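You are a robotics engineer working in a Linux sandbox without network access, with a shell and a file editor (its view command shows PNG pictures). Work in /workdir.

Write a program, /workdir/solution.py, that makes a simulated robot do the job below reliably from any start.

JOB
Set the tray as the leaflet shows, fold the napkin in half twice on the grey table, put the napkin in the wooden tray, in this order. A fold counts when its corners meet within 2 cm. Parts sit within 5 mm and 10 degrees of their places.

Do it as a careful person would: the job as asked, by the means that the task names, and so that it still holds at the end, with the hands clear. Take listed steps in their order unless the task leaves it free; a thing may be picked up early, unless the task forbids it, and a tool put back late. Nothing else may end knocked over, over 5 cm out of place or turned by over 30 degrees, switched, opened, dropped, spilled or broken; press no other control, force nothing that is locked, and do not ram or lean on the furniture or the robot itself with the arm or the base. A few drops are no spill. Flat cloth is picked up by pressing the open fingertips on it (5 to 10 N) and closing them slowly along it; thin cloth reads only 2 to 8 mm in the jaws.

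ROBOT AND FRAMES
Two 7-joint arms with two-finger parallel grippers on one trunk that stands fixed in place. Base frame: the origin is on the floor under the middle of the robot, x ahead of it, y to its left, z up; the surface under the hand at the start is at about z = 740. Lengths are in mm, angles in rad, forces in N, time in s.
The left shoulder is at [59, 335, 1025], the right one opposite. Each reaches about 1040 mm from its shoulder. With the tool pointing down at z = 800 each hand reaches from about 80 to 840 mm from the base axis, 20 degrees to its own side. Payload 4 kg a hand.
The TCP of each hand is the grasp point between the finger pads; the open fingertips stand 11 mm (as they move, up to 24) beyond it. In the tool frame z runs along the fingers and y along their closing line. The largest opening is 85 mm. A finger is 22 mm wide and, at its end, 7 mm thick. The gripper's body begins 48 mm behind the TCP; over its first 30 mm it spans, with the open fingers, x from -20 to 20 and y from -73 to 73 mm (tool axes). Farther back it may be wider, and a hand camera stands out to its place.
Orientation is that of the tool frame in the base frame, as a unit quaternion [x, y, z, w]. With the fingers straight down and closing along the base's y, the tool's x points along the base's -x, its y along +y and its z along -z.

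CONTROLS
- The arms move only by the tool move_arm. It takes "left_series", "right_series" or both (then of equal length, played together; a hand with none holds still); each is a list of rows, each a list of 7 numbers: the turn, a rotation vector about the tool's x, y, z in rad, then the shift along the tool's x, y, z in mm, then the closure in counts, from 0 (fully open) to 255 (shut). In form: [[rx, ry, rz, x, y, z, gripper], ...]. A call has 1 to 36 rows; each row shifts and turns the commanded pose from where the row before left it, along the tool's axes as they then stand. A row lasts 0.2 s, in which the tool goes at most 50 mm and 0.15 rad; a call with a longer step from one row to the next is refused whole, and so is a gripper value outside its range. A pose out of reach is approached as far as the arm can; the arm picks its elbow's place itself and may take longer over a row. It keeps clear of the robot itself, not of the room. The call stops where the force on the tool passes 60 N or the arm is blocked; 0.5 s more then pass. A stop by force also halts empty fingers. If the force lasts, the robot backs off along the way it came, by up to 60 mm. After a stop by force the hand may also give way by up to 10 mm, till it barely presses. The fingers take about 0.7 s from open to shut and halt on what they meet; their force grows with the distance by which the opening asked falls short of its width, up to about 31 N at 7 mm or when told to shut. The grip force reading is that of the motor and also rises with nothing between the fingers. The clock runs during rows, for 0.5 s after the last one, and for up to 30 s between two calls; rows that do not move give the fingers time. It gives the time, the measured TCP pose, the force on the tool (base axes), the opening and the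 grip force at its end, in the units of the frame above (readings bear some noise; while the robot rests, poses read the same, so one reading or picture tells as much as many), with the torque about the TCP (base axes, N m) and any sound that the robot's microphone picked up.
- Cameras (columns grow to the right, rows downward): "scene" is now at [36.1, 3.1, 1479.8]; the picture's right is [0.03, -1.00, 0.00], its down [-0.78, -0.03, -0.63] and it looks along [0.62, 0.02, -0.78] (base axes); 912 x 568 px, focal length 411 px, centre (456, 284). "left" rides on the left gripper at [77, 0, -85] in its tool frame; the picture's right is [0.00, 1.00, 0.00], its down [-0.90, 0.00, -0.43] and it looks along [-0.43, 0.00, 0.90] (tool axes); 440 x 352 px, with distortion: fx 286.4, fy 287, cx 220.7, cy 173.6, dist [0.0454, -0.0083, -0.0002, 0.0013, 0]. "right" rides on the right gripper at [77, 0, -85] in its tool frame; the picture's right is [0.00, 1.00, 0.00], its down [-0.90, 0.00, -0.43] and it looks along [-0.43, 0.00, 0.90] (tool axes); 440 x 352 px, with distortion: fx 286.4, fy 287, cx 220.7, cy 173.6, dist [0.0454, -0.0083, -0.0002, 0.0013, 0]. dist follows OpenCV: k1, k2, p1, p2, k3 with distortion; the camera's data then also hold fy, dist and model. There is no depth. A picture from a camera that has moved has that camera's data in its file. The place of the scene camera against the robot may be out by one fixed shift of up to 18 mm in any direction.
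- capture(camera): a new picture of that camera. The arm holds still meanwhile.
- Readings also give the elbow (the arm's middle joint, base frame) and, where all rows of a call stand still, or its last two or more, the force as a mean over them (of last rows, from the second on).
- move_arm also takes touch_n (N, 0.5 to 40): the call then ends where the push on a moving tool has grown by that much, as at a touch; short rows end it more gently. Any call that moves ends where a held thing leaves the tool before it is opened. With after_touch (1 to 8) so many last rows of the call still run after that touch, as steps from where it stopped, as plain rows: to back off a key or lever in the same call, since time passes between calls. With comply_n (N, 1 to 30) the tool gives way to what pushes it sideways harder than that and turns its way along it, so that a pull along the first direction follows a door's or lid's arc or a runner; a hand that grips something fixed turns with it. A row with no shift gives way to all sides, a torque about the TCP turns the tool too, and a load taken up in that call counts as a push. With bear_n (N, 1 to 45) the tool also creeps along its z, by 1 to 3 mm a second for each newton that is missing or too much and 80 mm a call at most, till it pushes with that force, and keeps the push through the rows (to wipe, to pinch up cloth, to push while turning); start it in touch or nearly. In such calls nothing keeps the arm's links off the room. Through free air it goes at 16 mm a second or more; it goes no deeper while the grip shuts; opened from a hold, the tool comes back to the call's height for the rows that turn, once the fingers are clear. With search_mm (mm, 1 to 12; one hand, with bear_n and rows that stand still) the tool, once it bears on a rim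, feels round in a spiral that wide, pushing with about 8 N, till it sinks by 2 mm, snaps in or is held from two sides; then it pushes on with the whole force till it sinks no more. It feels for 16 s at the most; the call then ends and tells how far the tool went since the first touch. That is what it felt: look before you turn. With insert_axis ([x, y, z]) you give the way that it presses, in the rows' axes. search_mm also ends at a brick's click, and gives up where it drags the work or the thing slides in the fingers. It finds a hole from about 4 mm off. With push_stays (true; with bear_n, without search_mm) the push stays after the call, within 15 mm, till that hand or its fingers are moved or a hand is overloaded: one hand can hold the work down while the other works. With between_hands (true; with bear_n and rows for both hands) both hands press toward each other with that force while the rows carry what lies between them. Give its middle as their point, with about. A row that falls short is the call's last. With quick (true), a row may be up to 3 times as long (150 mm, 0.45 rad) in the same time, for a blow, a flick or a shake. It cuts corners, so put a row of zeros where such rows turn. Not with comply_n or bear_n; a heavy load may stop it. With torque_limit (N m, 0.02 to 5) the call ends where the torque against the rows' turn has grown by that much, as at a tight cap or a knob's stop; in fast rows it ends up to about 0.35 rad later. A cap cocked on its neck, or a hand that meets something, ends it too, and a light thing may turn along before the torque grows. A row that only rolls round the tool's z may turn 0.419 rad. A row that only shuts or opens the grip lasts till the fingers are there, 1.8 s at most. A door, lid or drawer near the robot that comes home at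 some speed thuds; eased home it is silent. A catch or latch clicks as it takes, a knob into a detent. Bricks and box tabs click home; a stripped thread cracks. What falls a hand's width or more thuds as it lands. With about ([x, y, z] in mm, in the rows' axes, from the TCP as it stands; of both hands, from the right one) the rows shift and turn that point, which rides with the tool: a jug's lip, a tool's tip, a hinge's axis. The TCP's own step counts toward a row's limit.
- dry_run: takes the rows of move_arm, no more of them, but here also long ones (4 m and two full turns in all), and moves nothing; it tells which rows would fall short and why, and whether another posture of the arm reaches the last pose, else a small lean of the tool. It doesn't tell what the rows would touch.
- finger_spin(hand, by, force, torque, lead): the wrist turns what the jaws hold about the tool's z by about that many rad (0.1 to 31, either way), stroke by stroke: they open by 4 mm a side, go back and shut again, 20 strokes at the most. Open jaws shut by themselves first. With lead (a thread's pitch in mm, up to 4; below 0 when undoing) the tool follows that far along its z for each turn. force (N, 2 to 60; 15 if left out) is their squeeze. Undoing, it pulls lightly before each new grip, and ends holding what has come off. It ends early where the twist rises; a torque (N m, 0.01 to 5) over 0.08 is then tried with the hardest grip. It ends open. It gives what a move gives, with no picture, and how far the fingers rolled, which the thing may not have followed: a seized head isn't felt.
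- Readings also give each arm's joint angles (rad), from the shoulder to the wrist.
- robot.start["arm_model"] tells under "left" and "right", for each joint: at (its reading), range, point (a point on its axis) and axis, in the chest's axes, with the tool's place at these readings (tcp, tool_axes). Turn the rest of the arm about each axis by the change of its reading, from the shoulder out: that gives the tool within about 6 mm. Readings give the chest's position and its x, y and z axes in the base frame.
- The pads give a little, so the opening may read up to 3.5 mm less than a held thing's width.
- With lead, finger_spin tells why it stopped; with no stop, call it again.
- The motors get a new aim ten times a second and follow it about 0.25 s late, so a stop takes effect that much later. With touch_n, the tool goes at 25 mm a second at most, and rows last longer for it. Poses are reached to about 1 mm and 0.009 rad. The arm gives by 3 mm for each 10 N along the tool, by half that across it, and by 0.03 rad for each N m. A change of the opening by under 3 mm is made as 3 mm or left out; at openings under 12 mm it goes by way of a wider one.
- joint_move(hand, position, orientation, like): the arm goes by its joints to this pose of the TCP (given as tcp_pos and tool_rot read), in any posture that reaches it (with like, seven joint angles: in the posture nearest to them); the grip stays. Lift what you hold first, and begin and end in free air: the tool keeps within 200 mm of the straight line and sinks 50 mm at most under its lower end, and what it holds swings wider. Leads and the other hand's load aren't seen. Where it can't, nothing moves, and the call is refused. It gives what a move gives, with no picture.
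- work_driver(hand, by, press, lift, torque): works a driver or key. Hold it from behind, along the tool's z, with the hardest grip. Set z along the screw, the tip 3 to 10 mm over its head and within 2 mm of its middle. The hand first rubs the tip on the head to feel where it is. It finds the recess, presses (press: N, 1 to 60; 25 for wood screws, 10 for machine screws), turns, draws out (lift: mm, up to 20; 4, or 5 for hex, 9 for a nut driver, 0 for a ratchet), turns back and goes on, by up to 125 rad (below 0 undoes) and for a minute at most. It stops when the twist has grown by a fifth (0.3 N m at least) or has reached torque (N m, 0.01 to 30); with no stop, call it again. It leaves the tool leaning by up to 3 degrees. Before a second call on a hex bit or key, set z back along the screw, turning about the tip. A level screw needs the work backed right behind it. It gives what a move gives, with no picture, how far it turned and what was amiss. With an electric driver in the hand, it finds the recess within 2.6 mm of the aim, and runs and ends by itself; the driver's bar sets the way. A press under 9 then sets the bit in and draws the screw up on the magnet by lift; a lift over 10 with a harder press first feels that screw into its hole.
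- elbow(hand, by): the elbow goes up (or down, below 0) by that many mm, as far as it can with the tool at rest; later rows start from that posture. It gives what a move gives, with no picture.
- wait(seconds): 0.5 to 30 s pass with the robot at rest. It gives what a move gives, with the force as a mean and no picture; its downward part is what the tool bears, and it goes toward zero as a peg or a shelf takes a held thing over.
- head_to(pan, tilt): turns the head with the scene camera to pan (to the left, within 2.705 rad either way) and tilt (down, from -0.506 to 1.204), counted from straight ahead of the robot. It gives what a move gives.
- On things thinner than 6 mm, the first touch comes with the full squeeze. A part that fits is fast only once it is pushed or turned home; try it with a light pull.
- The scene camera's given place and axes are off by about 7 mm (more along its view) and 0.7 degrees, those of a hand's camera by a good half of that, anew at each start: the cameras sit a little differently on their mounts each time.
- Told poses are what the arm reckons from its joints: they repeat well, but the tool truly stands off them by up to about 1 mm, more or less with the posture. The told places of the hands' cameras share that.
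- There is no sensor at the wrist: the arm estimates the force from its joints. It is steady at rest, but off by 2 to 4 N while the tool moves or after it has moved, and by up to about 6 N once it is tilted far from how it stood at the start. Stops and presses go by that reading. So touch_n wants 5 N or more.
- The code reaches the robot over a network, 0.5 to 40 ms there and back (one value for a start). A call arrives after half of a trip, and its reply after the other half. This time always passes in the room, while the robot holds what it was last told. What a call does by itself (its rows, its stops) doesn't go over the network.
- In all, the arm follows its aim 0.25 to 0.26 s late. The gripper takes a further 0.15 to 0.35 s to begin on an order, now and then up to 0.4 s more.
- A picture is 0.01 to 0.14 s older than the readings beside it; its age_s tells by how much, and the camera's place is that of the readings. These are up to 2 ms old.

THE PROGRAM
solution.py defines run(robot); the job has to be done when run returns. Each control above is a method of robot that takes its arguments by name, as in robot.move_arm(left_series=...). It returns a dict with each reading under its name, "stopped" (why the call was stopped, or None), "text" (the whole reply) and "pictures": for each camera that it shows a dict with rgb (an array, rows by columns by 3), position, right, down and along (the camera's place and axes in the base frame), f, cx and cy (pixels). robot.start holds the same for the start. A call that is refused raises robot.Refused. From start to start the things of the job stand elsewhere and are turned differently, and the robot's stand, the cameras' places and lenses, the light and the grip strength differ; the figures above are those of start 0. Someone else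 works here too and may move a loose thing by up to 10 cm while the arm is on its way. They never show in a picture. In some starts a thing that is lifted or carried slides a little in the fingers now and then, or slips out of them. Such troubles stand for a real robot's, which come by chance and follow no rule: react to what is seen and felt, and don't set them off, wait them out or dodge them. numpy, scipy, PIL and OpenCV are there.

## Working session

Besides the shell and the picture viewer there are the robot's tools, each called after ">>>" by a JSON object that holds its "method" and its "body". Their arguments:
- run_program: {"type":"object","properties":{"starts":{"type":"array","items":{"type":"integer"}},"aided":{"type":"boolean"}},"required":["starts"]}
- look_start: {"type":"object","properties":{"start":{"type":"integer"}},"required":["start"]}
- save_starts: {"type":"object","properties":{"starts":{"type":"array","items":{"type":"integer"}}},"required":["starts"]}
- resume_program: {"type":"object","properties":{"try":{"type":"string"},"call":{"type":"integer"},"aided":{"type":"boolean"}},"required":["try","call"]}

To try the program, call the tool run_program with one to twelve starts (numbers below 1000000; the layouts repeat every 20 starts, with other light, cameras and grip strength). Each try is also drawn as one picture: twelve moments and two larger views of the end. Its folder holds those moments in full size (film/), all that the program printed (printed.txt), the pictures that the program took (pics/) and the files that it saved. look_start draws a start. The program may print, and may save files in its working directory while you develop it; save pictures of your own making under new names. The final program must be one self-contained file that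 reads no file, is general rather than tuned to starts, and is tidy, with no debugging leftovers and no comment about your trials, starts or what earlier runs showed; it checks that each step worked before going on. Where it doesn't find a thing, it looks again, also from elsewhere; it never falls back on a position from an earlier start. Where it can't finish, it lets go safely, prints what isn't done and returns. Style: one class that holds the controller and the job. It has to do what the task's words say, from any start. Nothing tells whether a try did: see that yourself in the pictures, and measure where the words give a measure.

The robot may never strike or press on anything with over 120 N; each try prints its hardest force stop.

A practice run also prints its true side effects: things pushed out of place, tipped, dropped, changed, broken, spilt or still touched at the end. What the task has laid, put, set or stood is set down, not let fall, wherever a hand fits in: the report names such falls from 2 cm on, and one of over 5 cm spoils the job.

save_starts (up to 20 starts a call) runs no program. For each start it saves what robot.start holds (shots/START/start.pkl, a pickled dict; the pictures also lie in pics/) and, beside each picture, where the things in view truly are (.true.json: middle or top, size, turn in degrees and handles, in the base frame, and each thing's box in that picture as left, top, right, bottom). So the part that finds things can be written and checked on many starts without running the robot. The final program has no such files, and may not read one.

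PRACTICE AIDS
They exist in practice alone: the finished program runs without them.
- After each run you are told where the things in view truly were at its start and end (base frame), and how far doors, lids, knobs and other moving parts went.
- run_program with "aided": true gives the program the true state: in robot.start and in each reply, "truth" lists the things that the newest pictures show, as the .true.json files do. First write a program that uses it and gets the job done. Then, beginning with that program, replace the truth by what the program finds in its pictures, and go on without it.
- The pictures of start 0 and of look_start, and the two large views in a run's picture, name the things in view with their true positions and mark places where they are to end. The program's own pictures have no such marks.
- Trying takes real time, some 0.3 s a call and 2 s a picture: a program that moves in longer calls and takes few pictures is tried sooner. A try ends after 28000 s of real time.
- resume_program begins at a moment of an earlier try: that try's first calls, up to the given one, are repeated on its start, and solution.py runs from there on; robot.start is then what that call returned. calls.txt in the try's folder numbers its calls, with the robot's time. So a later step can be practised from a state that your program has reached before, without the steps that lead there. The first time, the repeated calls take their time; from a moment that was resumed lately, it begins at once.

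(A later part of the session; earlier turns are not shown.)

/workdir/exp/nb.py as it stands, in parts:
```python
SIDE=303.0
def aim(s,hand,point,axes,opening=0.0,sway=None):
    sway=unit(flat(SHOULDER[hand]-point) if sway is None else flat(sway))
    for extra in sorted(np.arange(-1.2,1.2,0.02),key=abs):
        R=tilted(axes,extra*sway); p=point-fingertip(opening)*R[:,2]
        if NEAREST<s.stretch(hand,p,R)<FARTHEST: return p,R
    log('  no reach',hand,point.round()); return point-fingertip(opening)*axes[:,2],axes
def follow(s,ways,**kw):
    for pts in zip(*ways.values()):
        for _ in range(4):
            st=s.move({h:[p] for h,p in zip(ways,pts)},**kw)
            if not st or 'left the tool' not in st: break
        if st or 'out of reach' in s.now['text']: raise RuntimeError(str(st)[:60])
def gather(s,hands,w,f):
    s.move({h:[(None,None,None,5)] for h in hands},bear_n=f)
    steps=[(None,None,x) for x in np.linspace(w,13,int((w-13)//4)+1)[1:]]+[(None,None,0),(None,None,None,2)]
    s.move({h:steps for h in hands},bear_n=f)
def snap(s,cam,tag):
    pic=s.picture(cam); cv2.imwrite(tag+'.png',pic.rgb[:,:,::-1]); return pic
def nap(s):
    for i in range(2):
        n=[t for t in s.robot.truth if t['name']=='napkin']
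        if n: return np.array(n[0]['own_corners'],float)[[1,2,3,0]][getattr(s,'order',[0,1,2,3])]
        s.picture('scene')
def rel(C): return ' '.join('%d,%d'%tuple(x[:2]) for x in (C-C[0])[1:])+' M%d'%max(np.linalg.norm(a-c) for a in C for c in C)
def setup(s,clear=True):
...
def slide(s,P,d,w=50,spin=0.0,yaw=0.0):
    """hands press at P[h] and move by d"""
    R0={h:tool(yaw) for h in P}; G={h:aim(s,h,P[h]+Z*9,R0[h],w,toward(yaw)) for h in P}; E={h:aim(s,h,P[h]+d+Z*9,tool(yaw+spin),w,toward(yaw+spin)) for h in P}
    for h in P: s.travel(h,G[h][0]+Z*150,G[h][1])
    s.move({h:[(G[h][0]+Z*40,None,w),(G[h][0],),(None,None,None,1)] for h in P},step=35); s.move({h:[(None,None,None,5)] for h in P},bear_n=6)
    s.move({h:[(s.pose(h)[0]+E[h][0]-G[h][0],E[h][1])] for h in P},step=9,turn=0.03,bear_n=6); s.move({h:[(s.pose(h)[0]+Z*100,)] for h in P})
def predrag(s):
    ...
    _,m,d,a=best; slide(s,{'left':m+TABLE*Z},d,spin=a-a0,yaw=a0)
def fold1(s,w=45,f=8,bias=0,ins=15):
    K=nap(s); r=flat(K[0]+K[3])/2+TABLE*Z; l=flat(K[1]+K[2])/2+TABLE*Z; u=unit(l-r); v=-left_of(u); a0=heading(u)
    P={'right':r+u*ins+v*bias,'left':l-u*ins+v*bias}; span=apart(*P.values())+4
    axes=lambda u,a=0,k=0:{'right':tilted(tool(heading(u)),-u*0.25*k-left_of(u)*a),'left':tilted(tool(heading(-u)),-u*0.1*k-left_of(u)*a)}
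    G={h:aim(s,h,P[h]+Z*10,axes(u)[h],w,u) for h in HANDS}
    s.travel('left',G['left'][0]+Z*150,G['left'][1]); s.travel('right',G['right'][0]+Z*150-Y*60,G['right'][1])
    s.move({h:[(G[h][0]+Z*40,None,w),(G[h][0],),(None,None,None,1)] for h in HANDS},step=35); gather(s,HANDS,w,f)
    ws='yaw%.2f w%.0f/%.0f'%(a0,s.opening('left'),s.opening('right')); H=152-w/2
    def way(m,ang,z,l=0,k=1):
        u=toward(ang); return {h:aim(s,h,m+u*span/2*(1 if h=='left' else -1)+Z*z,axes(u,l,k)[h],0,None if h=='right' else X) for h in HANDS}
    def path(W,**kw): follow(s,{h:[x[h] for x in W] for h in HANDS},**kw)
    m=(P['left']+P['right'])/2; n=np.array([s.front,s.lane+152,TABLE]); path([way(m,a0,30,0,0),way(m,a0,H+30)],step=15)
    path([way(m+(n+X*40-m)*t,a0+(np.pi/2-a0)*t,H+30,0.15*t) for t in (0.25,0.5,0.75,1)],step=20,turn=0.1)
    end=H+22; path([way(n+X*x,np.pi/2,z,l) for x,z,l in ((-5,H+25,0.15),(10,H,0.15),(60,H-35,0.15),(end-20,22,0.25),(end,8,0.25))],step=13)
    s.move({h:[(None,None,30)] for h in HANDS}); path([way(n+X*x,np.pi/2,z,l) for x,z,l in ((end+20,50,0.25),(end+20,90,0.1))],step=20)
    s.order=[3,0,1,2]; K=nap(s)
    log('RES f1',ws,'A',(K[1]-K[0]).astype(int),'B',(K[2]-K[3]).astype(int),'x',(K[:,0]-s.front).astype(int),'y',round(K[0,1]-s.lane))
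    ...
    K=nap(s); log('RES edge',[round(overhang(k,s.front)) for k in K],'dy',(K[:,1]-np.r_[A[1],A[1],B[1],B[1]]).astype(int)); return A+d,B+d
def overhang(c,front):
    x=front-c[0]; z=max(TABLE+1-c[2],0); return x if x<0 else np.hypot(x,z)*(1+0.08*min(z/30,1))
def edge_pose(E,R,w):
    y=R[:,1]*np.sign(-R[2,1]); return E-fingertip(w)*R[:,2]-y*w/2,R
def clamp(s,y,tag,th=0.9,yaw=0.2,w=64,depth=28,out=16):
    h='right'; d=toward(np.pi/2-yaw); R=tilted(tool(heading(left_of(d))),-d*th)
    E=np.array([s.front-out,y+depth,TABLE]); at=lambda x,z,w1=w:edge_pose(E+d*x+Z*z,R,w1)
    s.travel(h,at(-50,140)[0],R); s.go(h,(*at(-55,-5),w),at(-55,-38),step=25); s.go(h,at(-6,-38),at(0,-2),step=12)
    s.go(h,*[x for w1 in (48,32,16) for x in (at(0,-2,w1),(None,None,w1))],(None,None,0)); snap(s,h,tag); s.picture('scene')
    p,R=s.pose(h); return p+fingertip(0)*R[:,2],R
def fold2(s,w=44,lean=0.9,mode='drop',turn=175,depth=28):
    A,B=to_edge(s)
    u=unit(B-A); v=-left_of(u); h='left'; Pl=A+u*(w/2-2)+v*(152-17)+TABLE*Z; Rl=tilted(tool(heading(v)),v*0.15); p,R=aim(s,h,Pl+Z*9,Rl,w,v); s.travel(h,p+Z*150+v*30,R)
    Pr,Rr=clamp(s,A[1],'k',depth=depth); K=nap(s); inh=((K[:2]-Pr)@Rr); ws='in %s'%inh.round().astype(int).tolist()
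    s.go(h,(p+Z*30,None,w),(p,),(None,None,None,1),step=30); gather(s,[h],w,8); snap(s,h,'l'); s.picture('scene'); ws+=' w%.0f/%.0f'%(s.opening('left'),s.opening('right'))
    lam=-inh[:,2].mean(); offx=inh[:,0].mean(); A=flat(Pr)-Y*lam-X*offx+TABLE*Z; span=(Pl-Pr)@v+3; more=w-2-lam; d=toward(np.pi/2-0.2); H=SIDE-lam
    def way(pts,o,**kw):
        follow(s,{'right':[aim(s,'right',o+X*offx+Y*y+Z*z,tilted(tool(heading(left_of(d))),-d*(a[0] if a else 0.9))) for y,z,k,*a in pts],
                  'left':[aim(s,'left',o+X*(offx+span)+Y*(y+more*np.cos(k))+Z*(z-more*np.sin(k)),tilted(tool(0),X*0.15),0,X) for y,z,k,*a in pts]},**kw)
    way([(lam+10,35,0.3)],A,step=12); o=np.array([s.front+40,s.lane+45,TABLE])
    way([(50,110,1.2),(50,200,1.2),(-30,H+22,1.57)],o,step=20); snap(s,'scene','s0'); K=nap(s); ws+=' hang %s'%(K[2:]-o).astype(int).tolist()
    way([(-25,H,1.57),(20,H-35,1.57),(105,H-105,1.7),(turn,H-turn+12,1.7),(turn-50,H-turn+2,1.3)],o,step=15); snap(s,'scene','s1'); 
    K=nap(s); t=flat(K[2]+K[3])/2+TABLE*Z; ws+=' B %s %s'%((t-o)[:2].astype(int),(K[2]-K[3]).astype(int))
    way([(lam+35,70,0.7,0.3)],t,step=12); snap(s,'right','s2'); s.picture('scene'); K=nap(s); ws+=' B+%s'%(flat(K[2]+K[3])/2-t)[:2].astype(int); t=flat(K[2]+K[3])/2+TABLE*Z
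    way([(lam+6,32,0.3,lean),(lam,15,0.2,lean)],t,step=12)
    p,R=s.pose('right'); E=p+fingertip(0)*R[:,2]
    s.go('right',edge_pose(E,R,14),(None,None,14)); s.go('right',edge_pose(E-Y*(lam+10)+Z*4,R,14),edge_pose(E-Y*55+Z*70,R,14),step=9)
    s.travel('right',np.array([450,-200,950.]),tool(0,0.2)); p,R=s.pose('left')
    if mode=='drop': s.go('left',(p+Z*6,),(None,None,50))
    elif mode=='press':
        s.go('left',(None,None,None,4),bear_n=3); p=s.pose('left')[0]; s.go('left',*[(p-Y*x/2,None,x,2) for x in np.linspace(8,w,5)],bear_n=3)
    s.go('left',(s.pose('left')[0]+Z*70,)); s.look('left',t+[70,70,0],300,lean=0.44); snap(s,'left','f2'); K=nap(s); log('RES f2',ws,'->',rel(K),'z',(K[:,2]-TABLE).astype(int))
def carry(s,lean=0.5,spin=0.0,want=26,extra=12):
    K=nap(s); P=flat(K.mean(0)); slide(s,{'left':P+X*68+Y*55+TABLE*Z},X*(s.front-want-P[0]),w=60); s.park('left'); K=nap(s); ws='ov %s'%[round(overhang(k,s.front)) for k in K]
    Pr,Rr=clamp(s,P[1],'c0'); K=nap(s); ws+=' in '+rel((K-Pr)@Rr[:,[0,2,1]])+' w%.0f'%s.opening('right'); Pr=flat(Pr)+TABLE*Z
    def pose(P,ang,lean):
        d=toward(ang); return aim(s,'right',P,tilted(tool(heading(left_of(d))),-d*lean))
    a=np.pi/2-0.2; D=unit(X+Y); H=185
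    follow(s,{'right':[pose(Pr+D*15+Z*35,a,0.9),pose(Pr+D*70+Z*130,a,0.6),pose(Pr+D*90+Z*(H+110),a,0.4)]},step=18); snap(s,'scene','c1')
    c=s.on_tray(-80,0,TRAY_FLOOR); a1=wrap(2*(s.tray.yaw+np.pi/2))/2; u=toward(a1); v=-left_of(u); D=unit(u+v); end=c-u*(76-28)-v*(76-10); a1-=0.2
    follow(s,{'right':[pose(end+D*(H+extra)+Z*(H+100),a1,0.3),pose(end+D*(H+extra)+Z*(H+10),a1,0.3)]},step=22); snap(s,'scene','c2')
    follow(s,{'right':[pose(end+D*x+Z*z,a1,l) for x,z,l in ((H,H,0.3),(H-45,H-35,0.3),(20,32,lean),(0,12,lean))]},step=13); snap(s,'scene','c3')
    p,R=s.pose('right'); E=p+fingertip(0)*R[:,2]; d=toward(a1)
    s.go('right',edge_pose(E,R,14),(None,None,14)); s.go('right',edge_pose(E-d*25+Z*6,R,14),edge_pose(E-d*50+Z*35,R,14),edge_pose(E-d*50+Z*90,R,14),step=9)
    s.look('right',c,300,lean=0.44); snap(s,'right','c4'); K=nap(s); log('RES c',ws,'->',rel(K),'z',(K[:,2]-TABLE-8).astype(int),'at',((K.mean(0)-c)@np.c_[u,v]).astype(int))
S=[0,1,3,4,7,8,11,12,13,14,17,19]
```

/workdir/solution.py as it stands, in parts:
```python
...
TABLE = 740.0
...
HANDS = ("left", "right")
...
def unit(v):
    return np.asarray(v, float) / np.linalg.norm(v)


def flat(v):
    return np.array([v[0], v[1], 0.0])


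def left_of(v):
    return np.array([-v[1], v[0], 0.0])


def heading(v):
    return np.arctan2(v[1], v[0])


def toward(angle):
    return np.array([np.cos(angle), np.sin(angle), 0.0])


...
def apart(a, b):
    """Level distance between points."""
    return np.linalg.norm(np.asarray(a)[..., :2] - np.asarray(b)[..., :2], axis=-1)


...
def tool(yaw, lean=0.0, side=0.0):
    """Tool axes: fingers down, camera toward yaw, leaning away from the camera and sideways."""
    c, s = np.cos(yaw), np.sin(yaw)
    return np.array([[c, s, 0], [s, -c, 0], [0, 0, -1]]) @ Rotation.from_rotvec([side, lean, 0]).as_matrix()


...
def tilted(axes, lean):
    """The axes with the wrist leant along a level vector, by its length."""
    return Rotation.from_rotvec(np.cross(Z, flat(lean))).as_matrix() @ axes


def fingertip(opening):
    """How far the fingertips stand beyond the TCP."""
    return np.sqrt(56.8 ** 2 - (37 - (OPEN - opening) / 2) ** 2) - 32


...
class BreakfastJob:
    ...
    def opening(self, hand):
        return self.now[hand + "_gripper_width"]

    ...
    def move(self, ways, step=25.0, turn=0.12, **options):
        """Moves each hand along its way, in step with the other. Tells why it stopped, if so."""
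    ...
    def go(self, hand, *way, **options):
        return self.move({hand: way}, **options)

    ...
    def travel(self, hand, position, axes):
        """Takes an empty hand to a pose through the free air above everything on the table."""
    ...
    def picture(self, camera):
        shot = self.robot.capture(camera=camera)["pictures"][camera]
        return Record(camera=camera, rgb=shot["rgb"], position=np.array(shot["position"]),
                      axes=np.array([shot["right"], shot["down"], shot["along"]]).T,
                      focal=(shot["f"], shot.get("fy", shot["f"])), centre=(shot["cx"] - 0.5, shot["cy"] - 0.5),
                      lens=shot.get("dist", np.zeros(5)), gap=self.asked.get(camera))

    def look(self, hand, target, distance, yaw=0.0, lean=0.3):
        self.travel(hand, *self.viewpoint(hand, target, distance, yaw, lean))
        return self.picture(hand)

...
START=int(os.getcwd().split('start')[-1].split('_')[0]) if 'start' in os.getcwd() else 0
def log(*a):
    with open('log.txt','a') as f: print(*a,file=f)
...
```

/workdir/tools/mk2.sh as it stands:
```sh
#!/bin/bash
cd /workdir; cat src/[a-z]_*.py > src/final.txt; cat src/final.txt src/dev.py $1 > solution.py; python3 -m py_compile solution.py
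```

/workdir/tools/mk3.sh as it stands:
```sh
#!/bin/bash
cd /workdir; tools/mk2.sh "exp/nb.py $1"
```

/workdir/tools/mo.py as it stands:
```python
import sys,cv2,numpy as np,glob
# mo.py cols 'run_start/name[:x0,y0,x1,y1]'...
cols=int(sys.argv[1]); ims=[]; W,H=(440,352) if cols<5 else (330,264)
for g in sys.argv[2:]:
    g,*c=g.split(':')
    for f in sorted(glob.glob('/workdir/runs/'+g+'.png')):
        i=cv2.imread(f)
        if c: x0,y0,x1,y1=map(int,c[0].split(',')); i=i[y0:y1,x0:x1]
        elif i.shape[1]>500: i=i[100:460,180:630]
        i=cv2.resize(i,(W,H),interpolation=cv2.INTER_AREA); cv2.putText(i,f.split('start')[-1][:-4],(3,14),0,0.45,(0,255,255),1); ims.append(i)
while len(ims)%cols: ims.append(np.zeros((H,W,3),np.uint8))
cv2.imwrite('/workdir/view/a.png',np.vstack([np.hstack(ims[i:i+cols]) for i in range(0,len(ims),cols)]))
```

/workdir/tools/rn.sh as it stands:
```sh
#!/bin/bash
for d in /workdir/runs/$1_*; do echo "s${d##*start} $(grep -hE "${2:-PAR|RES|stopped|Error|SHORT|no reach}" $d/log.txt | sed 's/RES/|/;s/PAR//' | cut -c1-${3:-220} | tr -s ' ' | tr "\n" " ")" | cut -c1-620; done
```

View /workdir/view/a.png

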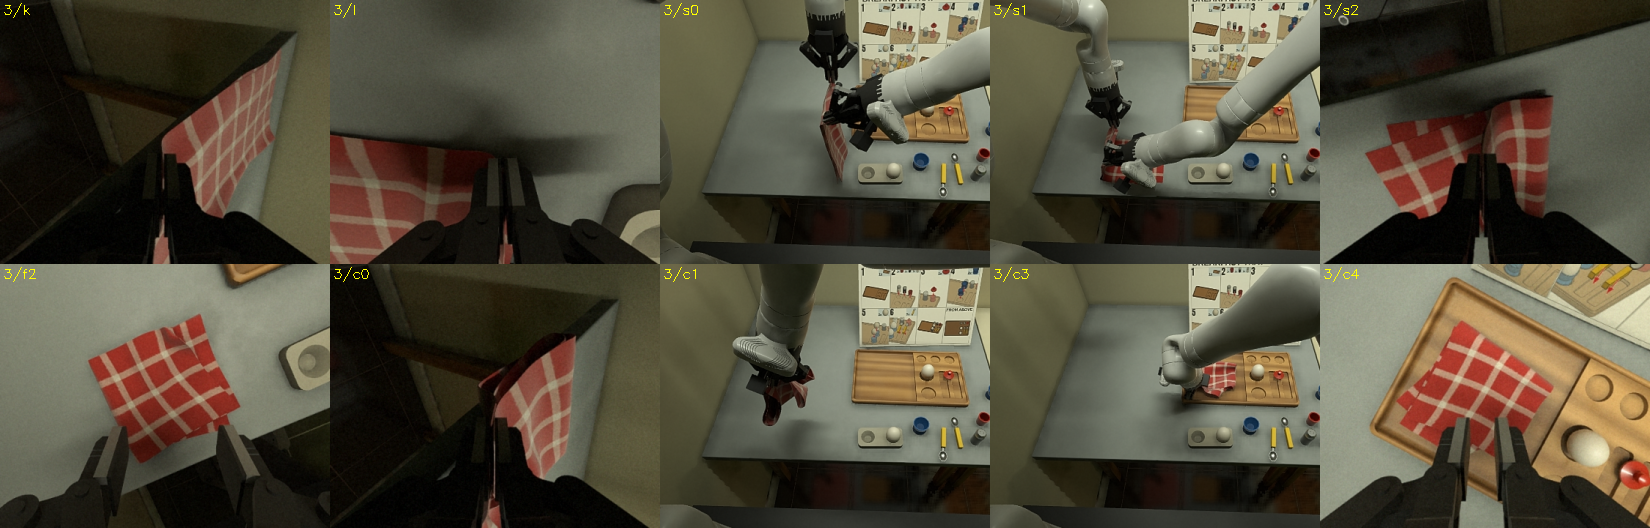

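```bash
cd /workdir && python3 - <<'E'
src=open('exp/nb.py').read()
keep=src[:src.index('def fold1(')]+src[src.index('def overhang('):src.index('def fold2(')]
open('exp/nb_old.py','w').write(src)
new='''
def errs(K): return 'A%d,%d B%d,%d'%(*(K[1]-K[0])[:2].round(),*(K[2]-K[3])[:2].round())
def fold1(s,w=45,f=8,ins=15,drag=40,lean=0.25,mode=0):
    K=nap(s); r=flat(K[0]+K[3])/2+TABLE*Z; l=flat(K[1]+K[2])/2+TABLE*Z; u=unit(l-r); a0=heading(u)
    P={'right':r+u*ins,'left':l-u*ins}; span=apart(*P.values())+4
    G={h:aim(s,h,P[h]+Z*10,tool(a0),w,u) for h in HANDS}
    for h in HANDS: s.travel(h,G[h][0]+Z*150,G[h][1])
    s.move({h:[(G[h][0]+Z*40,None,w),(G[h][0],),(None,None,None,1)] for h in HANDS},step=35); gather(s,HANDS,w,f)
    ws='w%.0f/%.0f'%(s.opening('left'),s.opening('right')); H=152-w/2
    def way(m,ang,z,l=0):
        u=toward(ang); return {h:aim(s,h,m+u*span/2*(1 if h=='left' else -1)+Z*z,tilted(tool(ang),left_of(u)*l),0,X) for h in HANDS}
    def path(W,**kw): follow(s,{h:[x[h] for x in W] for h in HANDS},**kw)
    m=(P['left']+P['right'])/2; n=np.array([max(s.front+5,290)+152,s.lane-10,TABLE]); path([way(m,a0,30),way(m,a0,H+30)],step=15)
    end=H+10+drag; path([way(n+Y*y,0,z,l) for y,z,l in ((-5,H+25,0),(10,H,0),(60,H-35,0),(end-drag-8,30,lean),(end-10,12,lean),(end,8,lean))],step=13)
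    s.order=[3,0,1,2]; snap(s,'scene','a0'); ws+=' held '+errs(nap(s))
    if mode: s.move({h:[(s.pose(h)[0]+Y*8+Z*2,None,16)] for h in HANDS})
    else: s.move({h:[(None,None,30)] for h in HANDS})
    path([way(n+Y*y,0,z,l) for y,z,l in ((end+20,50,lean),(end+20,90,0))],step=20); s.travel('right',np.array([400,-100,950.]),tool(0.5))
    snap(s,'scene','a1'); K=nap(s); log('RES f1',ws,'->',errs(K),'at',(K[0,:2]-[s.front,s.lane]).round())
def fold2(s,w=44,lean=0.9,turn=175,drag=0,depth=28,roll=0.0):
    K=nap(s); A=flat(K[0]+K[1])/2; B=flat(K[2]+K[3])/2; u=unit(B-A); v=left_of(u); h='left'
    Pl=A+u*(w/2-2)+v*(152-17)+TABLE*Z; Rl=tool(heading(v)); p,R=aim(s,h,Pl+Z*9,Rl,w,v); s.travel(h,p+Z*150,R)
    s.go(h,(p+Z*30,None,w),(p,),(None,None,None,1),step=30); gather(s,[h],w,8); R=s.pose(h)[1]
    K=nap(s); dx=s.front-26-(K[0,0]+K[1,0])/2; Pl=Pl+X*dx-Y*dx*0.4; s.go(h,(s.pose(h)[0]+Z*8,)); s.go(h,aim(s,h,Pl+Z*8,R,0,X),step=9)
    snap(s,'scene','b0'); K=nap(s); ws='ov %d,%d '%(overhang(K[0],s.front),overhang(K[1],s.front))+errs(K)
    Pr,Rr=clamp(s,(K[0,1]+K[1,1])/2,'b1',depth=depth); K=nap(s); inh=((K[:2]-Pr)@Rr); ws+=' in %s'%inh[:,[0,2]].round().astype(int).ravel()+' w%.0f/%.0f'%(s.opening('left'),s.opening('right'))
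    lam=-inh[:,2].mean(); offx=inh[:,0].mean(); d=toward(np.pi/2-0.2); off=d*lam+X*offx; span=(Pl-Pr)[1]+3; more=w-2-offx; H=SIDE-15
    def way(pts,o,**kw):
        follow(s,{'right':[aim(s,'right',o+Y*off[1]+X*x+Z*z,tilted(tool(heading(left_of(d))),-d*lean)@Rotation.from_rotvec([0,0,roll*min(k,1)]).as_matrix()) for x,z,k in pts],
                  'left':[aim(s,'left',o+Y*(off[1]+span)+X*(x+more*np.cos(k))+Z*(z-more*np.sin(k)),tool(np.pi/2),0,X) for x,z,k in pts]},**kw)
    o=flat(Pr)-Y*off[1]+TABLE*Z; way([(10,40,0.3),(60,130,1.2)],o,step=15); o=np.array([max(s.front+60,310),s.lane+10,TABLE])
    way([(60,220,1.3),(-30,H+22,1.57)],o,step=20); snap(s,'scene','b2'); K=nap(s); ws+=' hang %s'%(K[2]-K[3]).round().astype(int)
    way([(-25,H,1.57),(20,H-35,1.57),(105,H-105,1.7),(turn+drag,H-turn+12,1.9 if drag else 1.7)]+([(turn+drag-50,H-turn+40,1.6)] if drag else [])+[(125+drag,H-173,1.3)],o,step=15); snap(s,'scene','b3')
    K=nap(s); t=flat(K[2]+K[3])/2+TABLE*Z; ws+=' Bat%s %s'%((t-o)[:2].astype(int),errs(K).split()[1])
    way([(off[0]+40,70,0.7)],t,step=12); snap(s,'right','b4'); s.picture('scene'); K=nap(s); t=flat(K[2]+K[3])/2+TABLE*Z
    way([(off[0]+6,32,0.3),(off[0],15,0.2)],t,step=12); s.picture('scene'); ws+=' down '+rel(nap(s))
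    p,R=s.pose('right'); E=p+fingertip(0)*R[:,2]
    s.go('right',edge_pose(E,R,14),(None,None,14)); s.go('right',edge_pose(E-d*(lam+10)+Z*4,R,14),edge_pose(E-d*55+Z*70,R,14),step=9)
    s.travel('right',np.array([450,-200,950.]),tool(0,0.2)); p,R=s.pose('left'); s.go('left',(p+Z*6,),(None,None,50))
    s.go('left',(s.pose('left')[0]+Z*70,)); s.look('left',t+[70,70,0],300,lean=0.44); snap(s,'left','b5'); K=nap(s); log('RES f2',ws,'->',rel(K))
'''
c=src[src.index('def carry('):]
c=c.replace("pose(Pr+D*70+Z*130,a,0.6),pose(Pr+D*90+Z*(H+110),a,0.4)","pose(Pr+D*60+Z*130,a-0.3,0.9),pose(Pr+D*70+Z*(H+110),a-0.8,0.7)").replace("'z',(K[:,2]-TABLE-8).astype(int),","")
keep=keep.replace("bear_n=6","bear_n=8").replace("at(-50,140)","at(-40,140)").replace("at(-55,-5)","at(-42,-5)").replace("at(-55,-38)","at(-42,-38)")
open('exp/nb.py','w').write(keep+new+c)
E
cat > exp/n1.py <<'E'
S=[0,1,3,4,7,8,11,12,13,14,17,19]
def main(s):
    k=S.index(START%20); F=dict(drag=(15,45)[k%2],mode=k//2%2,lean=0.0); W=(dict(turn=175,drag=0),dict(turn=225,drag=25),dict(turn=175,roll=0.6))[k%3]; log('PAR',*F.values(),*W.values())
    setup(s); predrag(s); fold1(s,**F); fold2(s,**W); carry(s)
E
tools/mk3.sh exp/n1.py; python3 - <<'E'
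import sys; sys.path.insert(0,'/workdir'); 
from solution import *
d=toward(np.pi/2-0.2); R=tilted(tool(heading(left_of(d))),-d*0.9); print(R.round(2)); print((R@Rotation.from_rotvec([0,0,0.6]).as_matrix()).round(2))
E
```

```text
[[-0.98  0.12  0.16]
 [ 0.2   0.61  0.77]
 [-0.    0.78 -0.62]]
[[-0.74  0.66  0.16]
 [ 0.51  0.39  0.77]
 [ 0.44  0.65 -0.62]]
```

>>> {"method": "run_program", "body": {"starts": [0,1,3,4,7,8,11,12], "aided": true}}

```text
start 0: the program ran to its end; ended at 241 s after 113 calls; force stops 0; side effects: none; picture: runs/039_start0/film.png
truly, at the start (base frame, mm): breakfast tray middle [717.0, -252.0, 751.0], turned 100.0 degrees; egg cup middle [463.0, -140.0, 758.0], turned 90.0 degrees; boiled egg middle [499.0, 12.0, 772.0], turned 90.0 degrees; egg cup middle [531.0, -153.0, 758.0], turned 90.0 degrees; boiled egg middle [499.0, -62.0, 772.0], turned 90.0 degrees; egg spoon middle [493.0, -227.0, 748.0], turned -84.0 degrees; egg spoon middle [472.0, -289.0, 748.0], turned 102.0 degrees; salt pot middle [469.0, -373.0, 768.0], turned -24.0 degrees; pepper pot middle [415.0, -359.0, 768.0], turned 13.0 degrees; mustard pot middle [536.0, -370.0, 757.0], turned -4.0 degrees; mustard lid middle [480.0, 159.0, 754.0], turned 70.0 degrees; napkin middle [710.0, 268.0, 740.0], its own corners [[528.0, 395.0, 741.0], [582.0, 97.0, 741.0], [882.0, 146.0, 741.0], [827.0, 444.0, 741.0]], 100% lying open; grey table top [747.0, 34.0, 740.0], turned 90.0 degrees; wooden tray top [731.0, -330.0, 748.0], turned 100.0 degrees; pulp holder middle [499.0, -25.0, 749.0], turned 90.0 degrees
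truly, at the end (base frame, mm): breakfast tray middle [717.0, -252.0, 751.0], turned 100.0 degrees; boiled egg middle [497.0, -96.0, 772.0], turned 94.0 degrees; napkin middle [710.0, -326.0, 754.0], its own corners [[648.0, -274.0, 756.0], [649.0, -285.0, 754.0], [627.0, -290.0, 749.0], [660.0, -266.0, 749.0]], 28% lying open

start 1: the program ran to its end; ended at 221 s after 103 calls; force stops 0; side effects: bt lid is still touched; picture: runs/039_start1/film.png
truly, at the start (base frame, mm): breakfast tray middle [617.0, -150.0, 751.0], turned -84.0 degrees; egg cup middle [313.0, -157.0, 758.0], turned -179.0 degrees; boiled egg middle [379.0, 13.0, 772.0], turned 82.0 degrees; egg cup middle [415.0, -150.0, 758.0], turned -52.0 degrees; boiled egg middle [375.0, 215.0, 768.0], turned -179.0 degrees; egg spoon middle [311.0, -405.0, 748.0], turned 0.0 degrees; egg spoon middle [369.0, -254.0, 748.0], turned 91.0 degrees; salt pot middle [442.0, -372.0, 768.0], turned -102.0 degrees; pepper pot middle [362.0, -354.0, 768.0], turned 79.0 degrees; mustard pot middle [426.0, -319.0, 757.0], turned 95.0 degrees; mustard lid middle [357.0, 143.0, 754.0], turned -23.0 degrees; napkin middle [594.0, 258.0, 740.0], its own corners [[428.0, 405.0, 741.0], [447.0, 103.0, 741.0], [750.0, 117.0, 741.0], [731.0, 419.0, 741.0]], 100% lying open; grey table top [647.0, 34.0, 740.0], turned 90.0 degrees; wooden tray top [608.0, -70.0, 748.0], turned -84.0 degrees; pulp holder middle [374.0, -24.0, 749.0], turned 82.0 degrees; breakfast leaflet middle [876.0, -166.0, 873.0], turned -90.0 degrees
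truly, at the end (base frame, mm): breakfast tray middle [617.0, -150.0, 751.0], turned -84.0 degrees; boiled egg middle [305.0, -5.0, 770.0], turned 127.0 degrees; egg cup middle [415.0, -150.0, 758.0], turned -52.0 degrees; napkin middle [343.0, 101.0, 745.0], its own corners [[285.0, 25.0, 746.0], [285.0, 30.0, 753.0], [312.0, 27.0, 749.0], [283.0, 31.0, 737.0]], 26% lying open; grey table top [647.0, 34.0, 740.0], turned 90.0 degrees

start 3: the program ran to its end; ended at 243 s after 113 calls; force stops 0; side effects: bt lid on the floor; picture: runs/039_start3/film.png
truly, at the start (base frame, mm): breakfast tray middle [603.0, -129.0, 751.0], turned -91.0 degrees; egg cup middle [537.0, -404.0, 758.0], turned 169.0 degrees; boiled egg middle [355.0, 156.0, 768.0], turned 179.0 degrees; egg cup middle [406.0, -152.0, 758.0], turned 102.0 degrees; boiled egg middle [369.0, -68.0, 772.0], turned 92.0 degrees; egg spoon middle [354.0, -217.0, 748.0], turned 82.0 degrees; egg spoon middle [395.0, -264.0, 748.0], turned -88.0 degrees; salt pot middle [369.0, -375.0, 768.0], turned -112.0 degrees; pepper pot middle [370.0, -316.0, 768.0], turned -131.0 degrees; mustard pot middle [435.0, -346.0, 757.0], turned -53.0 degrees; mustard lid middle [302.0, 87.0, 754.0], turned -159.0 degrees; napkin middle [601.0, 273.0, 740.0], its own corners [[424.0, 407.0, 741.0], [466.0, 108.0, 741.0], [768.0, 144.0, 741.0], [726.0, 444.0, 741.0]], 100% lying open; grey table top [647.0, 34.0, 740.0], turned 90.0 degrees; wooden tray top [604.0, -49.0, 748.0], turned -91.0 degrees; pulp holder middle [368.0, -31.0, 749.0], turned 92.0 degrees; breakfast leaflet middle [853.0, -160.0, 873.0], turned -87.0 degrees
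truly, at the end (base frame, mm): breakfast tray middle [603.0, -129.0, 751.0], turned -91.0 degrees; egg cup middle [406.0, -152.0, 758.0], turned 102.0 degrees; boiled egg middle [369.0, -92.0, 772.0], turned 94.0 degrees; mustard lid middle [276.0, 232.0, 14.0], turned -169.0 degrees; napkin middle [636.0, -99.0, 766.0], its own corners [[669.0, -106.0, 750.0], [541.0, 10.0, 748.0], [701.0, -66.0, 756.0], [589.0, -67.0, 749.0]], 35% lying open

start 4: the program ran to its end; ended at 237 s after 105 calls; force stops 0; side effects: bt napkin is still touched; picture: runs/039_start4/film.png
truly, at the start (base frame, mm): breakfast tray middle [572.0, -165.0, 751.0], turned -84.0 degrees; egg cup middle [310.0, -127.0, 758.0], turned 23.0 degrees; boiled egg middle [369.0, 46.0, 772.0], turned 89.0 degrees; egg cup middle [399.0, -145.0, 758.0], turned 91.0 degrees; boiled egg middle [289.0, 62.0, 768.0], turned -154.0 degrees; egg spoon middle [369.0, -223.0, 748.0], turned -90.0 degrees; egg spoon middle [355.0, -280.0, 748.0], turned -89.0 degrees; salt pot middle [351.0, -337.0, 768.0], turned 45.0 degrees; pepper pot middle [273.0, -414.0, 768.0], turned 68.0 degrees; mustard pot middle [371.0, -397.0, 757.0], turned 17.0 degrees; mustard lid middle [305.0, 192.0, 754.0], turned 4.0 degrees; napkin middle [570.0, 256.0, 740.0], its own corners [[405.0, 405.0, 741.0], [421.0, 103.0, 741.0], [725.0, 113.0, 741.0], [709.0, 415.0, 741.0]], 100% lying open; grey table top [597.0, 34.0, 740.0], turned 90.0 degrees; wooden tray top [564.0, -86.0, 748.0], turned -84.0 degrees; pulp holder middle [368.0, 9.0, 749.0], turned 89.0 degrees; breakfast leaflet middle [828.0, -180.0, 873.0], turned -91.0 degrees
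truly, at the end (base frame, mm): breakfast tray middle [572.0, -165.0, 751.0], turned -84.0 degrees; napkin middle [690.0, -345.0, 1365.0], its own corners [[680.0, -304.0, 1411.0], [674.0, -320.0, 1404.0], [679.0, -307.0, 1199.0], [681.0, -324.0, 1340.0]], 10% lying open

start 7: the program ran to its end; ended at 257 s after 115 calls; force stops 0; side effects: none; picture: runs/039_start7/film.png
truly, at the start (base frame, mm): breakfast tray middle [738.0, -137.0, 751.0], turned -88.0 degrees; egg cup middle [564.0, -81.0, 758.0], turned 61.0 degrees; boiled egg middle [480.0, 39.0, 772.0], turned 93.0 degrees; egg cup middle [471.0, -121.0, 758.0], turned 69.0 degrees; boiled egg middle [484.0, -35.0, 772.0], turned 93.0 degrees; egg spoon middle [493.0, -193.0, 748.0], turned -94.0 degrees; egg spoon middle [516.0, -247.0, 748.0], turned -89.0 degrees; salt pot middle [565.0, -369.0, 768.0], turned -133.0 degrees; pepper pot middle [497.0, -316.0, 768.0], turned 82.0 degrees; mustard pot middle [500.0, -376.0, 757.0], turned -2.0 degrees; mustard lid middle [459.0, 127.0, 754.0], turned -15.0 degrees; napkin middle [716.0, 256.0, 740.0], its own corners [[586.0, 436.0, 741.0], [538.0, 137.0, 741.0], [838.0, 84.0, 741.0], [885.0, 382.0, 741.0]], 100% lying open; grey table top [747.0, 34.0, 740.0], turned 90.0 degrees; wooden tray top [736.0, -57.0, 748.0], turned -88.0 degrees; pulp holder middle [482.0, 2.0, 749.0], turned 93.0 degrees
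truly, at the end (base frame, mm): breakfast tray middle [738.0, -137.0, 751.0], turned -88.0 degrees; egg cup middle [564.0, -81.0, 758.0], turned 61.0 degrees; boiled egg middle [475.0, -79.0, 772.0], turned 94.0 degrees; napkin middle [720.0, -54.0, 757.0], its own corners [[660.0, 12.0, 761.0], [663.0, 6.0, 762.0], [632.0, 6.0, 759.0], [648.0, 20.0, 755.0]], 26% lying open

start 8: the program ran to its end; ended at 245 s after 114 calls; force stops 0; side effects: none; picture: runs/039_start8/film.png
truly, at the start (base frame, mm): breakfast tray middle [635.0, -83.0, 751.0], turned -87.0 degrees; egg cup middle [359.0, -103.0, 758.0], turned 90.0 degrees; boiled egg middle [372.0, 47.0, 772.0], turned 110.0 degrees; egg cup middle [437.0, -108.0, 758.0], turned 85.0 degrees; boiled egg middle [397.0, -23.0, 772.0], turned 110.0 degrees; egg spoon middle [410.0, -165.0, 748.0], turned -93.0 degrees; egg spoon middle [346.0, -247.0, 748.0], turned 22.0 degrees; salt pot middle [433.0, -264.0, 768.0], turned 97.0 degrees; pepper pot middle [520.0, -342.0, 768.0], turned -120.0 degrees; mustard pot middle [360.0, -338.0, 757.0], turned -166.0 degrees; mustard lid middle [342.0, 256.0, 754.0], turned -36.0 degrees; napkin middle [562.0, 340.0, 740.0], its own corners [[389.0, 479.0, 741.0], [422.0, 179.0, 741.0], [725.0, 207.0, 741.0], [691.0, 507.0, 741.0]], 100% lying open; grey table top [647.0, 84.0, 740.0], turned 90.0 degrees; wooden tray top [630.0, -3.0, 748.0], turned -87.0 degrees; pulp holder middle [385.0, 12.0, 749.0], turned 110.0 degrees; breakfast leaflet middle [876.0, -116.0, 873.0], turned -90.0 degrees
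truly, at the end (base frame, mm): breakfast tray middle [635.0, -83.0, 751.0], turned -87.0 degrees; egg cup middle [437.0, -108.0, 758.0], turned 85.0 degrees; boiled egg middle [399.0, -40.0, 772.0], turned 112.0 degrees; napkin middle [615.0, 10.0, 755.0], its own corners [[542.0, 72.0, 758.0], [546.0, 66.0, 756.0], [532.0, 55.0, 749.0], [550.0, 82.0, 749.0]], 27% lying open

start 11: the program ran to its end; ended at 224 s after 101 calls; force stops 0; side effects: bt napkin is still touched; picture: runs/039_start11/film.png
truly, at the start (base frame, mm): breakfast tray middle [612.0, -140.0, 751.0], turned -97.0 degrees; egg cup middle [347.0, -126.0, 758.0], turned 89.0 degrees; boiled egg middle [404.0, 36.0, 772.0], turned 81.0 degrees; egg cup middle [426.0, -120.0, 758.0], turned 74.0 degrees; boiled egg middle [392.0, -37.0, 772.0], turned 81.0 degrees; egg spoon middle [368.0, -216.0, 748.0], turned -96.0 degrees; egg spoon middle [399.0, -262.0, 748.0], turned -92.0 degrees; salt pot middle [415.0, -378.0, 768.0], turned -39.0 degrees; pepper pot middle [329.0, -402.0, 768.0], turned 175.0 degrees; mustard pot middle [341.0, -324.0, 757.0], turned -32.0 degrees; mustard lid middle [350.0, 147.0, 754.0], turned -135.0 degrees; napkin middle [577.0, 242.0, 740.0], its own corners [[417.0, 396.0, 741.0], [424.0, 94.0, 741.0], [727.0, 94.0, 741.0], [721.0, 397.0, 741.0]], 100% lying open; grey table top [647.0, 34.0, 740.0], turned 90.0 degrees; wooden tray top [621.0, -60.0, 748.0], turned -97.0 degrees; pulp holder middle [398.0, 0.0, 749.0], turned 81.0 degrees; breakfast leaflet middle [870.0, -178.0, 873.0], turned -90.0 degrees
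truly, at the end (base frame, mm): breakfast tray middle [612.0, -140.0, 751.0], turned -97.0 degrees; egg cup middle [426.0, -120.0, 758.0], turned 74.0 degrees; boiled egg middle [387.0, -70.0, 772.0], turned 81.0 degrees; napkin middle [691.0, -335.0, 1371.0], its own corners [[640.0, -335.0, 1390.0], [646.0, -339.0, 1388.0], [658.0, -320.0, 1381.0], [661.0, -333.0, 1415.0]], 12% lying open

start 12: the program ran to its end; ended at 242 s after 114 calls; force stops 0; side effects: none; picture: runs/039_start12/film.png
truly, at the start (base frame, mm): breakfast tray middle [616.0, -148.0, 751.0], turned -91.0 degrees; egg cup middle [341.0, -107.0, 758.0], turned 84.0 degrees; boiled egg middle [366.0, 189.0, 768.0], turned 38.0 degrees; egg cup middle [444.0, -159.0, 758.0], turned 91.0 degrees; boiled egg middle [440.0, -83.0, 772.0], turned 96.0 degrees; egg spoon middle [404.0, -214.0, 748.0], turned -88.0 degrees; egg spoon middle [410.0, -295.0, 748.0], turned -116.0 degrees; salt pot middle [348.0, -380.0, 768.0], turned -77.0 degrees; pepper pot middle [404.0, -379.0, 768.0], turned -15.0 degrees; mustard pot middle [536.0, -391.0, 757.0], turned 106.0 degrees; mustard lid middle [374.0, 94.0, 754.0], turned 9.0 degrees; napkin middle [592.0, 283.0, 740.0], its own corners [[413.0, 415.0, 741.0], [460.0, 116.0, 741.0], [761.0, 157.0, 741.0], [714.0, 456.0, 741.0]], 100% lying open; grey table top [647.0, 34.0, 740.0], turned 90.0 degrees; wooden tray top [618.0, -68.0, 748.0], turned -91.0 degrees; pulp holder middle [436.0, -46.0, 749.0], turned 96.0 degrees; breakfast leaflet middle [883.0, -157.0, 873.0], turned -90.0 degrees
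truly, at the end (base frame, mm): breakfast tray middle [616.0, -148.0, 751.0], turned -91.0 degrees; boiled egg middle [440.0, -83.0, 772.0], turned 96.0 degrees; napkin middle [583.0, -58.0, 764.0], its own corners [[670.0, -46.0, 762.0], [583.0, -55.0, 751.0], [665.0, -155.0, 749.0], [643.0, -130.0, 749.0]], 27% lying open
```

```bash
cd /workdir && tools/rn.sh 039
```

```text
s0  15 0 0.0 175 0  [17] SHORT ['right(row 11: the arm would meet the other arm; short by 12.0 mm and 0.0 rad)'] | f1 w2/2 held A10,-2 B10,2 -> A10,-2 B9,2 at [ 0. 13.] | f2 ov 31,22 A9,1 B8,2 in [ 7 -33 -2 -31] w5/2 hang [ 12 -11 2] Bat[ 41 -43] B16,-1 down 9,-1 10,-6 -31,-7 M52 -> 10,-1 11,-12 -34,-13 M46 | c ov [22, 10, -3, 50] in -11,0 -26,-5 -1,19 M35 w3 -> 1,-11 -21,-16 12,8 M40 at [-74 -65] 
s1  45 0 0.0 225 25  [6] stopped: row 12 (right hand): the held thing left the tool; the comm [374. 8. 883.] w 34.8 F [-0.2, -0.4, 0.9]  [7] stopped: row 1 (right hand): the held thing left the tool; the comma [393. -9. 883.] w 34.8 F [-0.5, 0.2, 1.7]  [22] SHORT ['right(row 11: the arm would meet the other arm; short by 15.0 mm and 0.0 rad)'] | f1 w2/2 held A8,0 B5,-5 -> A7,0 B5,-6 at [-1. 43.] | f2 ov 28,23 A5,2 B5,-6 in [ 5 -34 0 -33] w5/2 hang [ 7 -11 5] Bat[ 53 -63] B7,-16 down 6,0 1,-17 -6,-1 M39 -> 8,2 7,-16 -1,-1 M18  [90] SHORT ['right(row 21: joint 4 at its end (1 is at the shoulder); short by 4.0 mm an
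s11  15 1 0.0 175 0  [17] SHORT ['right(row 12: the arm would meet the other arm; short by 30.0 mm and 0.017 rad)'] | f1 w2/2 held A8,1 B5,-4 -> A9,1 B5,-4 at [ 7. 16.] | f2 ov 32,24 A6,3 B5,-4 in [ 9 -34 2 -33] w5/2 hang [11 -9 3] Bat[ 47 -44] B25,-3 down 6,0 15,-5 -25,-7 M45 -> 9,1 8,-14 -32,-9 M42  [94] SHORT ['right(row 4: joint 7 at its end (1 is at the shoulder); short by 19.0 mm and 0.0']  if st or 'out of reach' in s.now['text']: raise RuntimeError(str(st)[:60]) RuntimeError: None 
s12  45 1 0.0 225 25  [17] SHORT ['right(row 11: the arm would meet the other arm; short by 12.0 mm and 0.0 rad)']  [18] stopped: row 1 (left hand): the arm was blocked (arm near the other [452. 157. 922.] w 65.5 F [1.9, 0.0, -0.6] | f1 w0/0 held A38,-301 B38,-300 -> A38,-301 B38,-300 at [117. 291.] | f2 ov 29,-10 A39,-298 B80,-292 in [ 38 83 -55 -127] w2/2 hang [ 72 -92 -12] Bat[32 7] B73,-53 down 57,-92 -6,-170 -88,-121 M170 -> 63,-105 6,-191 -77,-157 M191 | c ov [66, -17, 19, 114] in -66,-109 -66,-146 -39,-98 M180 w6 -> -87,-9 -5,-109 -27,-84 M129 at [23 28] 
s3  15 1 0.0 175 0.6  [3] stopped: row 11 (right hand): the held thing left the tool; the comm [298. 80. 833.] w 4.0 F [1.8, -0.5, -1.3]  [17] SHORT ['right(row 11: the arm would meet the other arm; short by 17.0 mm and 0.0 rad)'] | f1 w2/2 held A6,-3 B5,-4 -> A8,0 B5,-4 at [-5. 26.] | f2 ov 28,23 A5,3 B5,-3 in [ 3 -35 -1 -33] w4/2 hang [ 2 -8 2] Bat[ -3 -52] B36,-2 down 5,1 9,-8 -32,-4 M49 -> 10,0 10,-2 -30,4 M40  [85] SHORT ['right(row 1: joint 4 at its end (1 is at the shoulder); short by 13.0 mm and 0.0']  [86] SHORT ['right(row 3: joint 4 at its end (1 is at the shoulder); short by 12.0 mm and 0.0'] | c ov [
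s4  45 1 0.0 175 0  [21] SHORT ['right(row 12: the arm would meet the other arm; short by 27.0 mm and 0.017 rad)'] | f1 w2/2 held A8,1 B5,-5 -> A8,0 B4,-5 at [42. 49.] | f2 ov 34,26 A6,1 B5,-4 in [ 10 -35 4 -34] w4/2 hang [ 10 -12 4] Bat[ 52 -27] B53,-24 down 6,0 21,-21 -33,5 M59 -> 6,-1 23,-25 -32,4 M62  [85] stopped: row 3 (left hand): the held thing left the tool; the comman [ 450. -200. 950.] w 14.0 F [-0.7, -1.1, -1.6]  [89] SHORT ['right(row 1: joint 4 at its end (1 is at the shoulder); short by 13.0 mm and 0.0']  [98] SHORT ['right(row 8: joint 7 at its end (1 is at the shoulder); short by 11.0 mm and 0.0'
s7  15 0 0.0 225 25  [18] SHORT ['right(row 12: the arm would meet the other arm; short by 26.0 mm and 0.017 rad)'] | f1 w4/2 held A6,0 B5,-4 -> A6,0 B5,-4 at [ 2. 12.] | f2 ov 29,23 A5,1 B5,-5 in [ 4 -35 -2 -35] w4/2 hang [ 16 -10 6] Bat[ 50 -55] B14,-22 down 6,-1 6,-19 -5,1 M39 -> 5,0 4,-32 -8,-12 M32  [83] stopped: row 3 (left hand): the held thing left the tool; the comman [ 450. -200. 950.] w 14.5 F [-0.6, 1.1, -0.7] | c ov [22, 17, 18, 29] in -4,0 -14,-18 4,-10 M23 w3 -> 3,-6 -28,-6 -12,8 M31 at [-82 -70] 
s8  45 0 0.0 175 0.6  [18] SHORT ['right(row 14: the arm would meet the other arm; short by 29.0 mm and 0.017 rad)'] | f1 w2/2 held A8,0 B5,-4 -> A8,0 B5,-4 at [-2. 43.] | f2 ov 28,23 A5,3 B4,-4 in [ 4 -35 0 -32] w5/2 hang [ 6 -10 0] Bat[ 13 -53] B37,-13 down 5,1 19,-14 -17,3 M43 -> 6,4 29,-14 -7,2 M39 | c ov [31, 25, 3, 35] in -4,3 -29,1 -8,22 M29 w4 -> 4,-6 -10,-17 8,10 M32 at [-84 -76] 
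```

```bash
cd /workdir && python3 tools/mo.py 5 '039_start0/b[1-5]' '039_start1/b[1-5]' '039_start8/b[1-5]'
```

```text
(no output)
```

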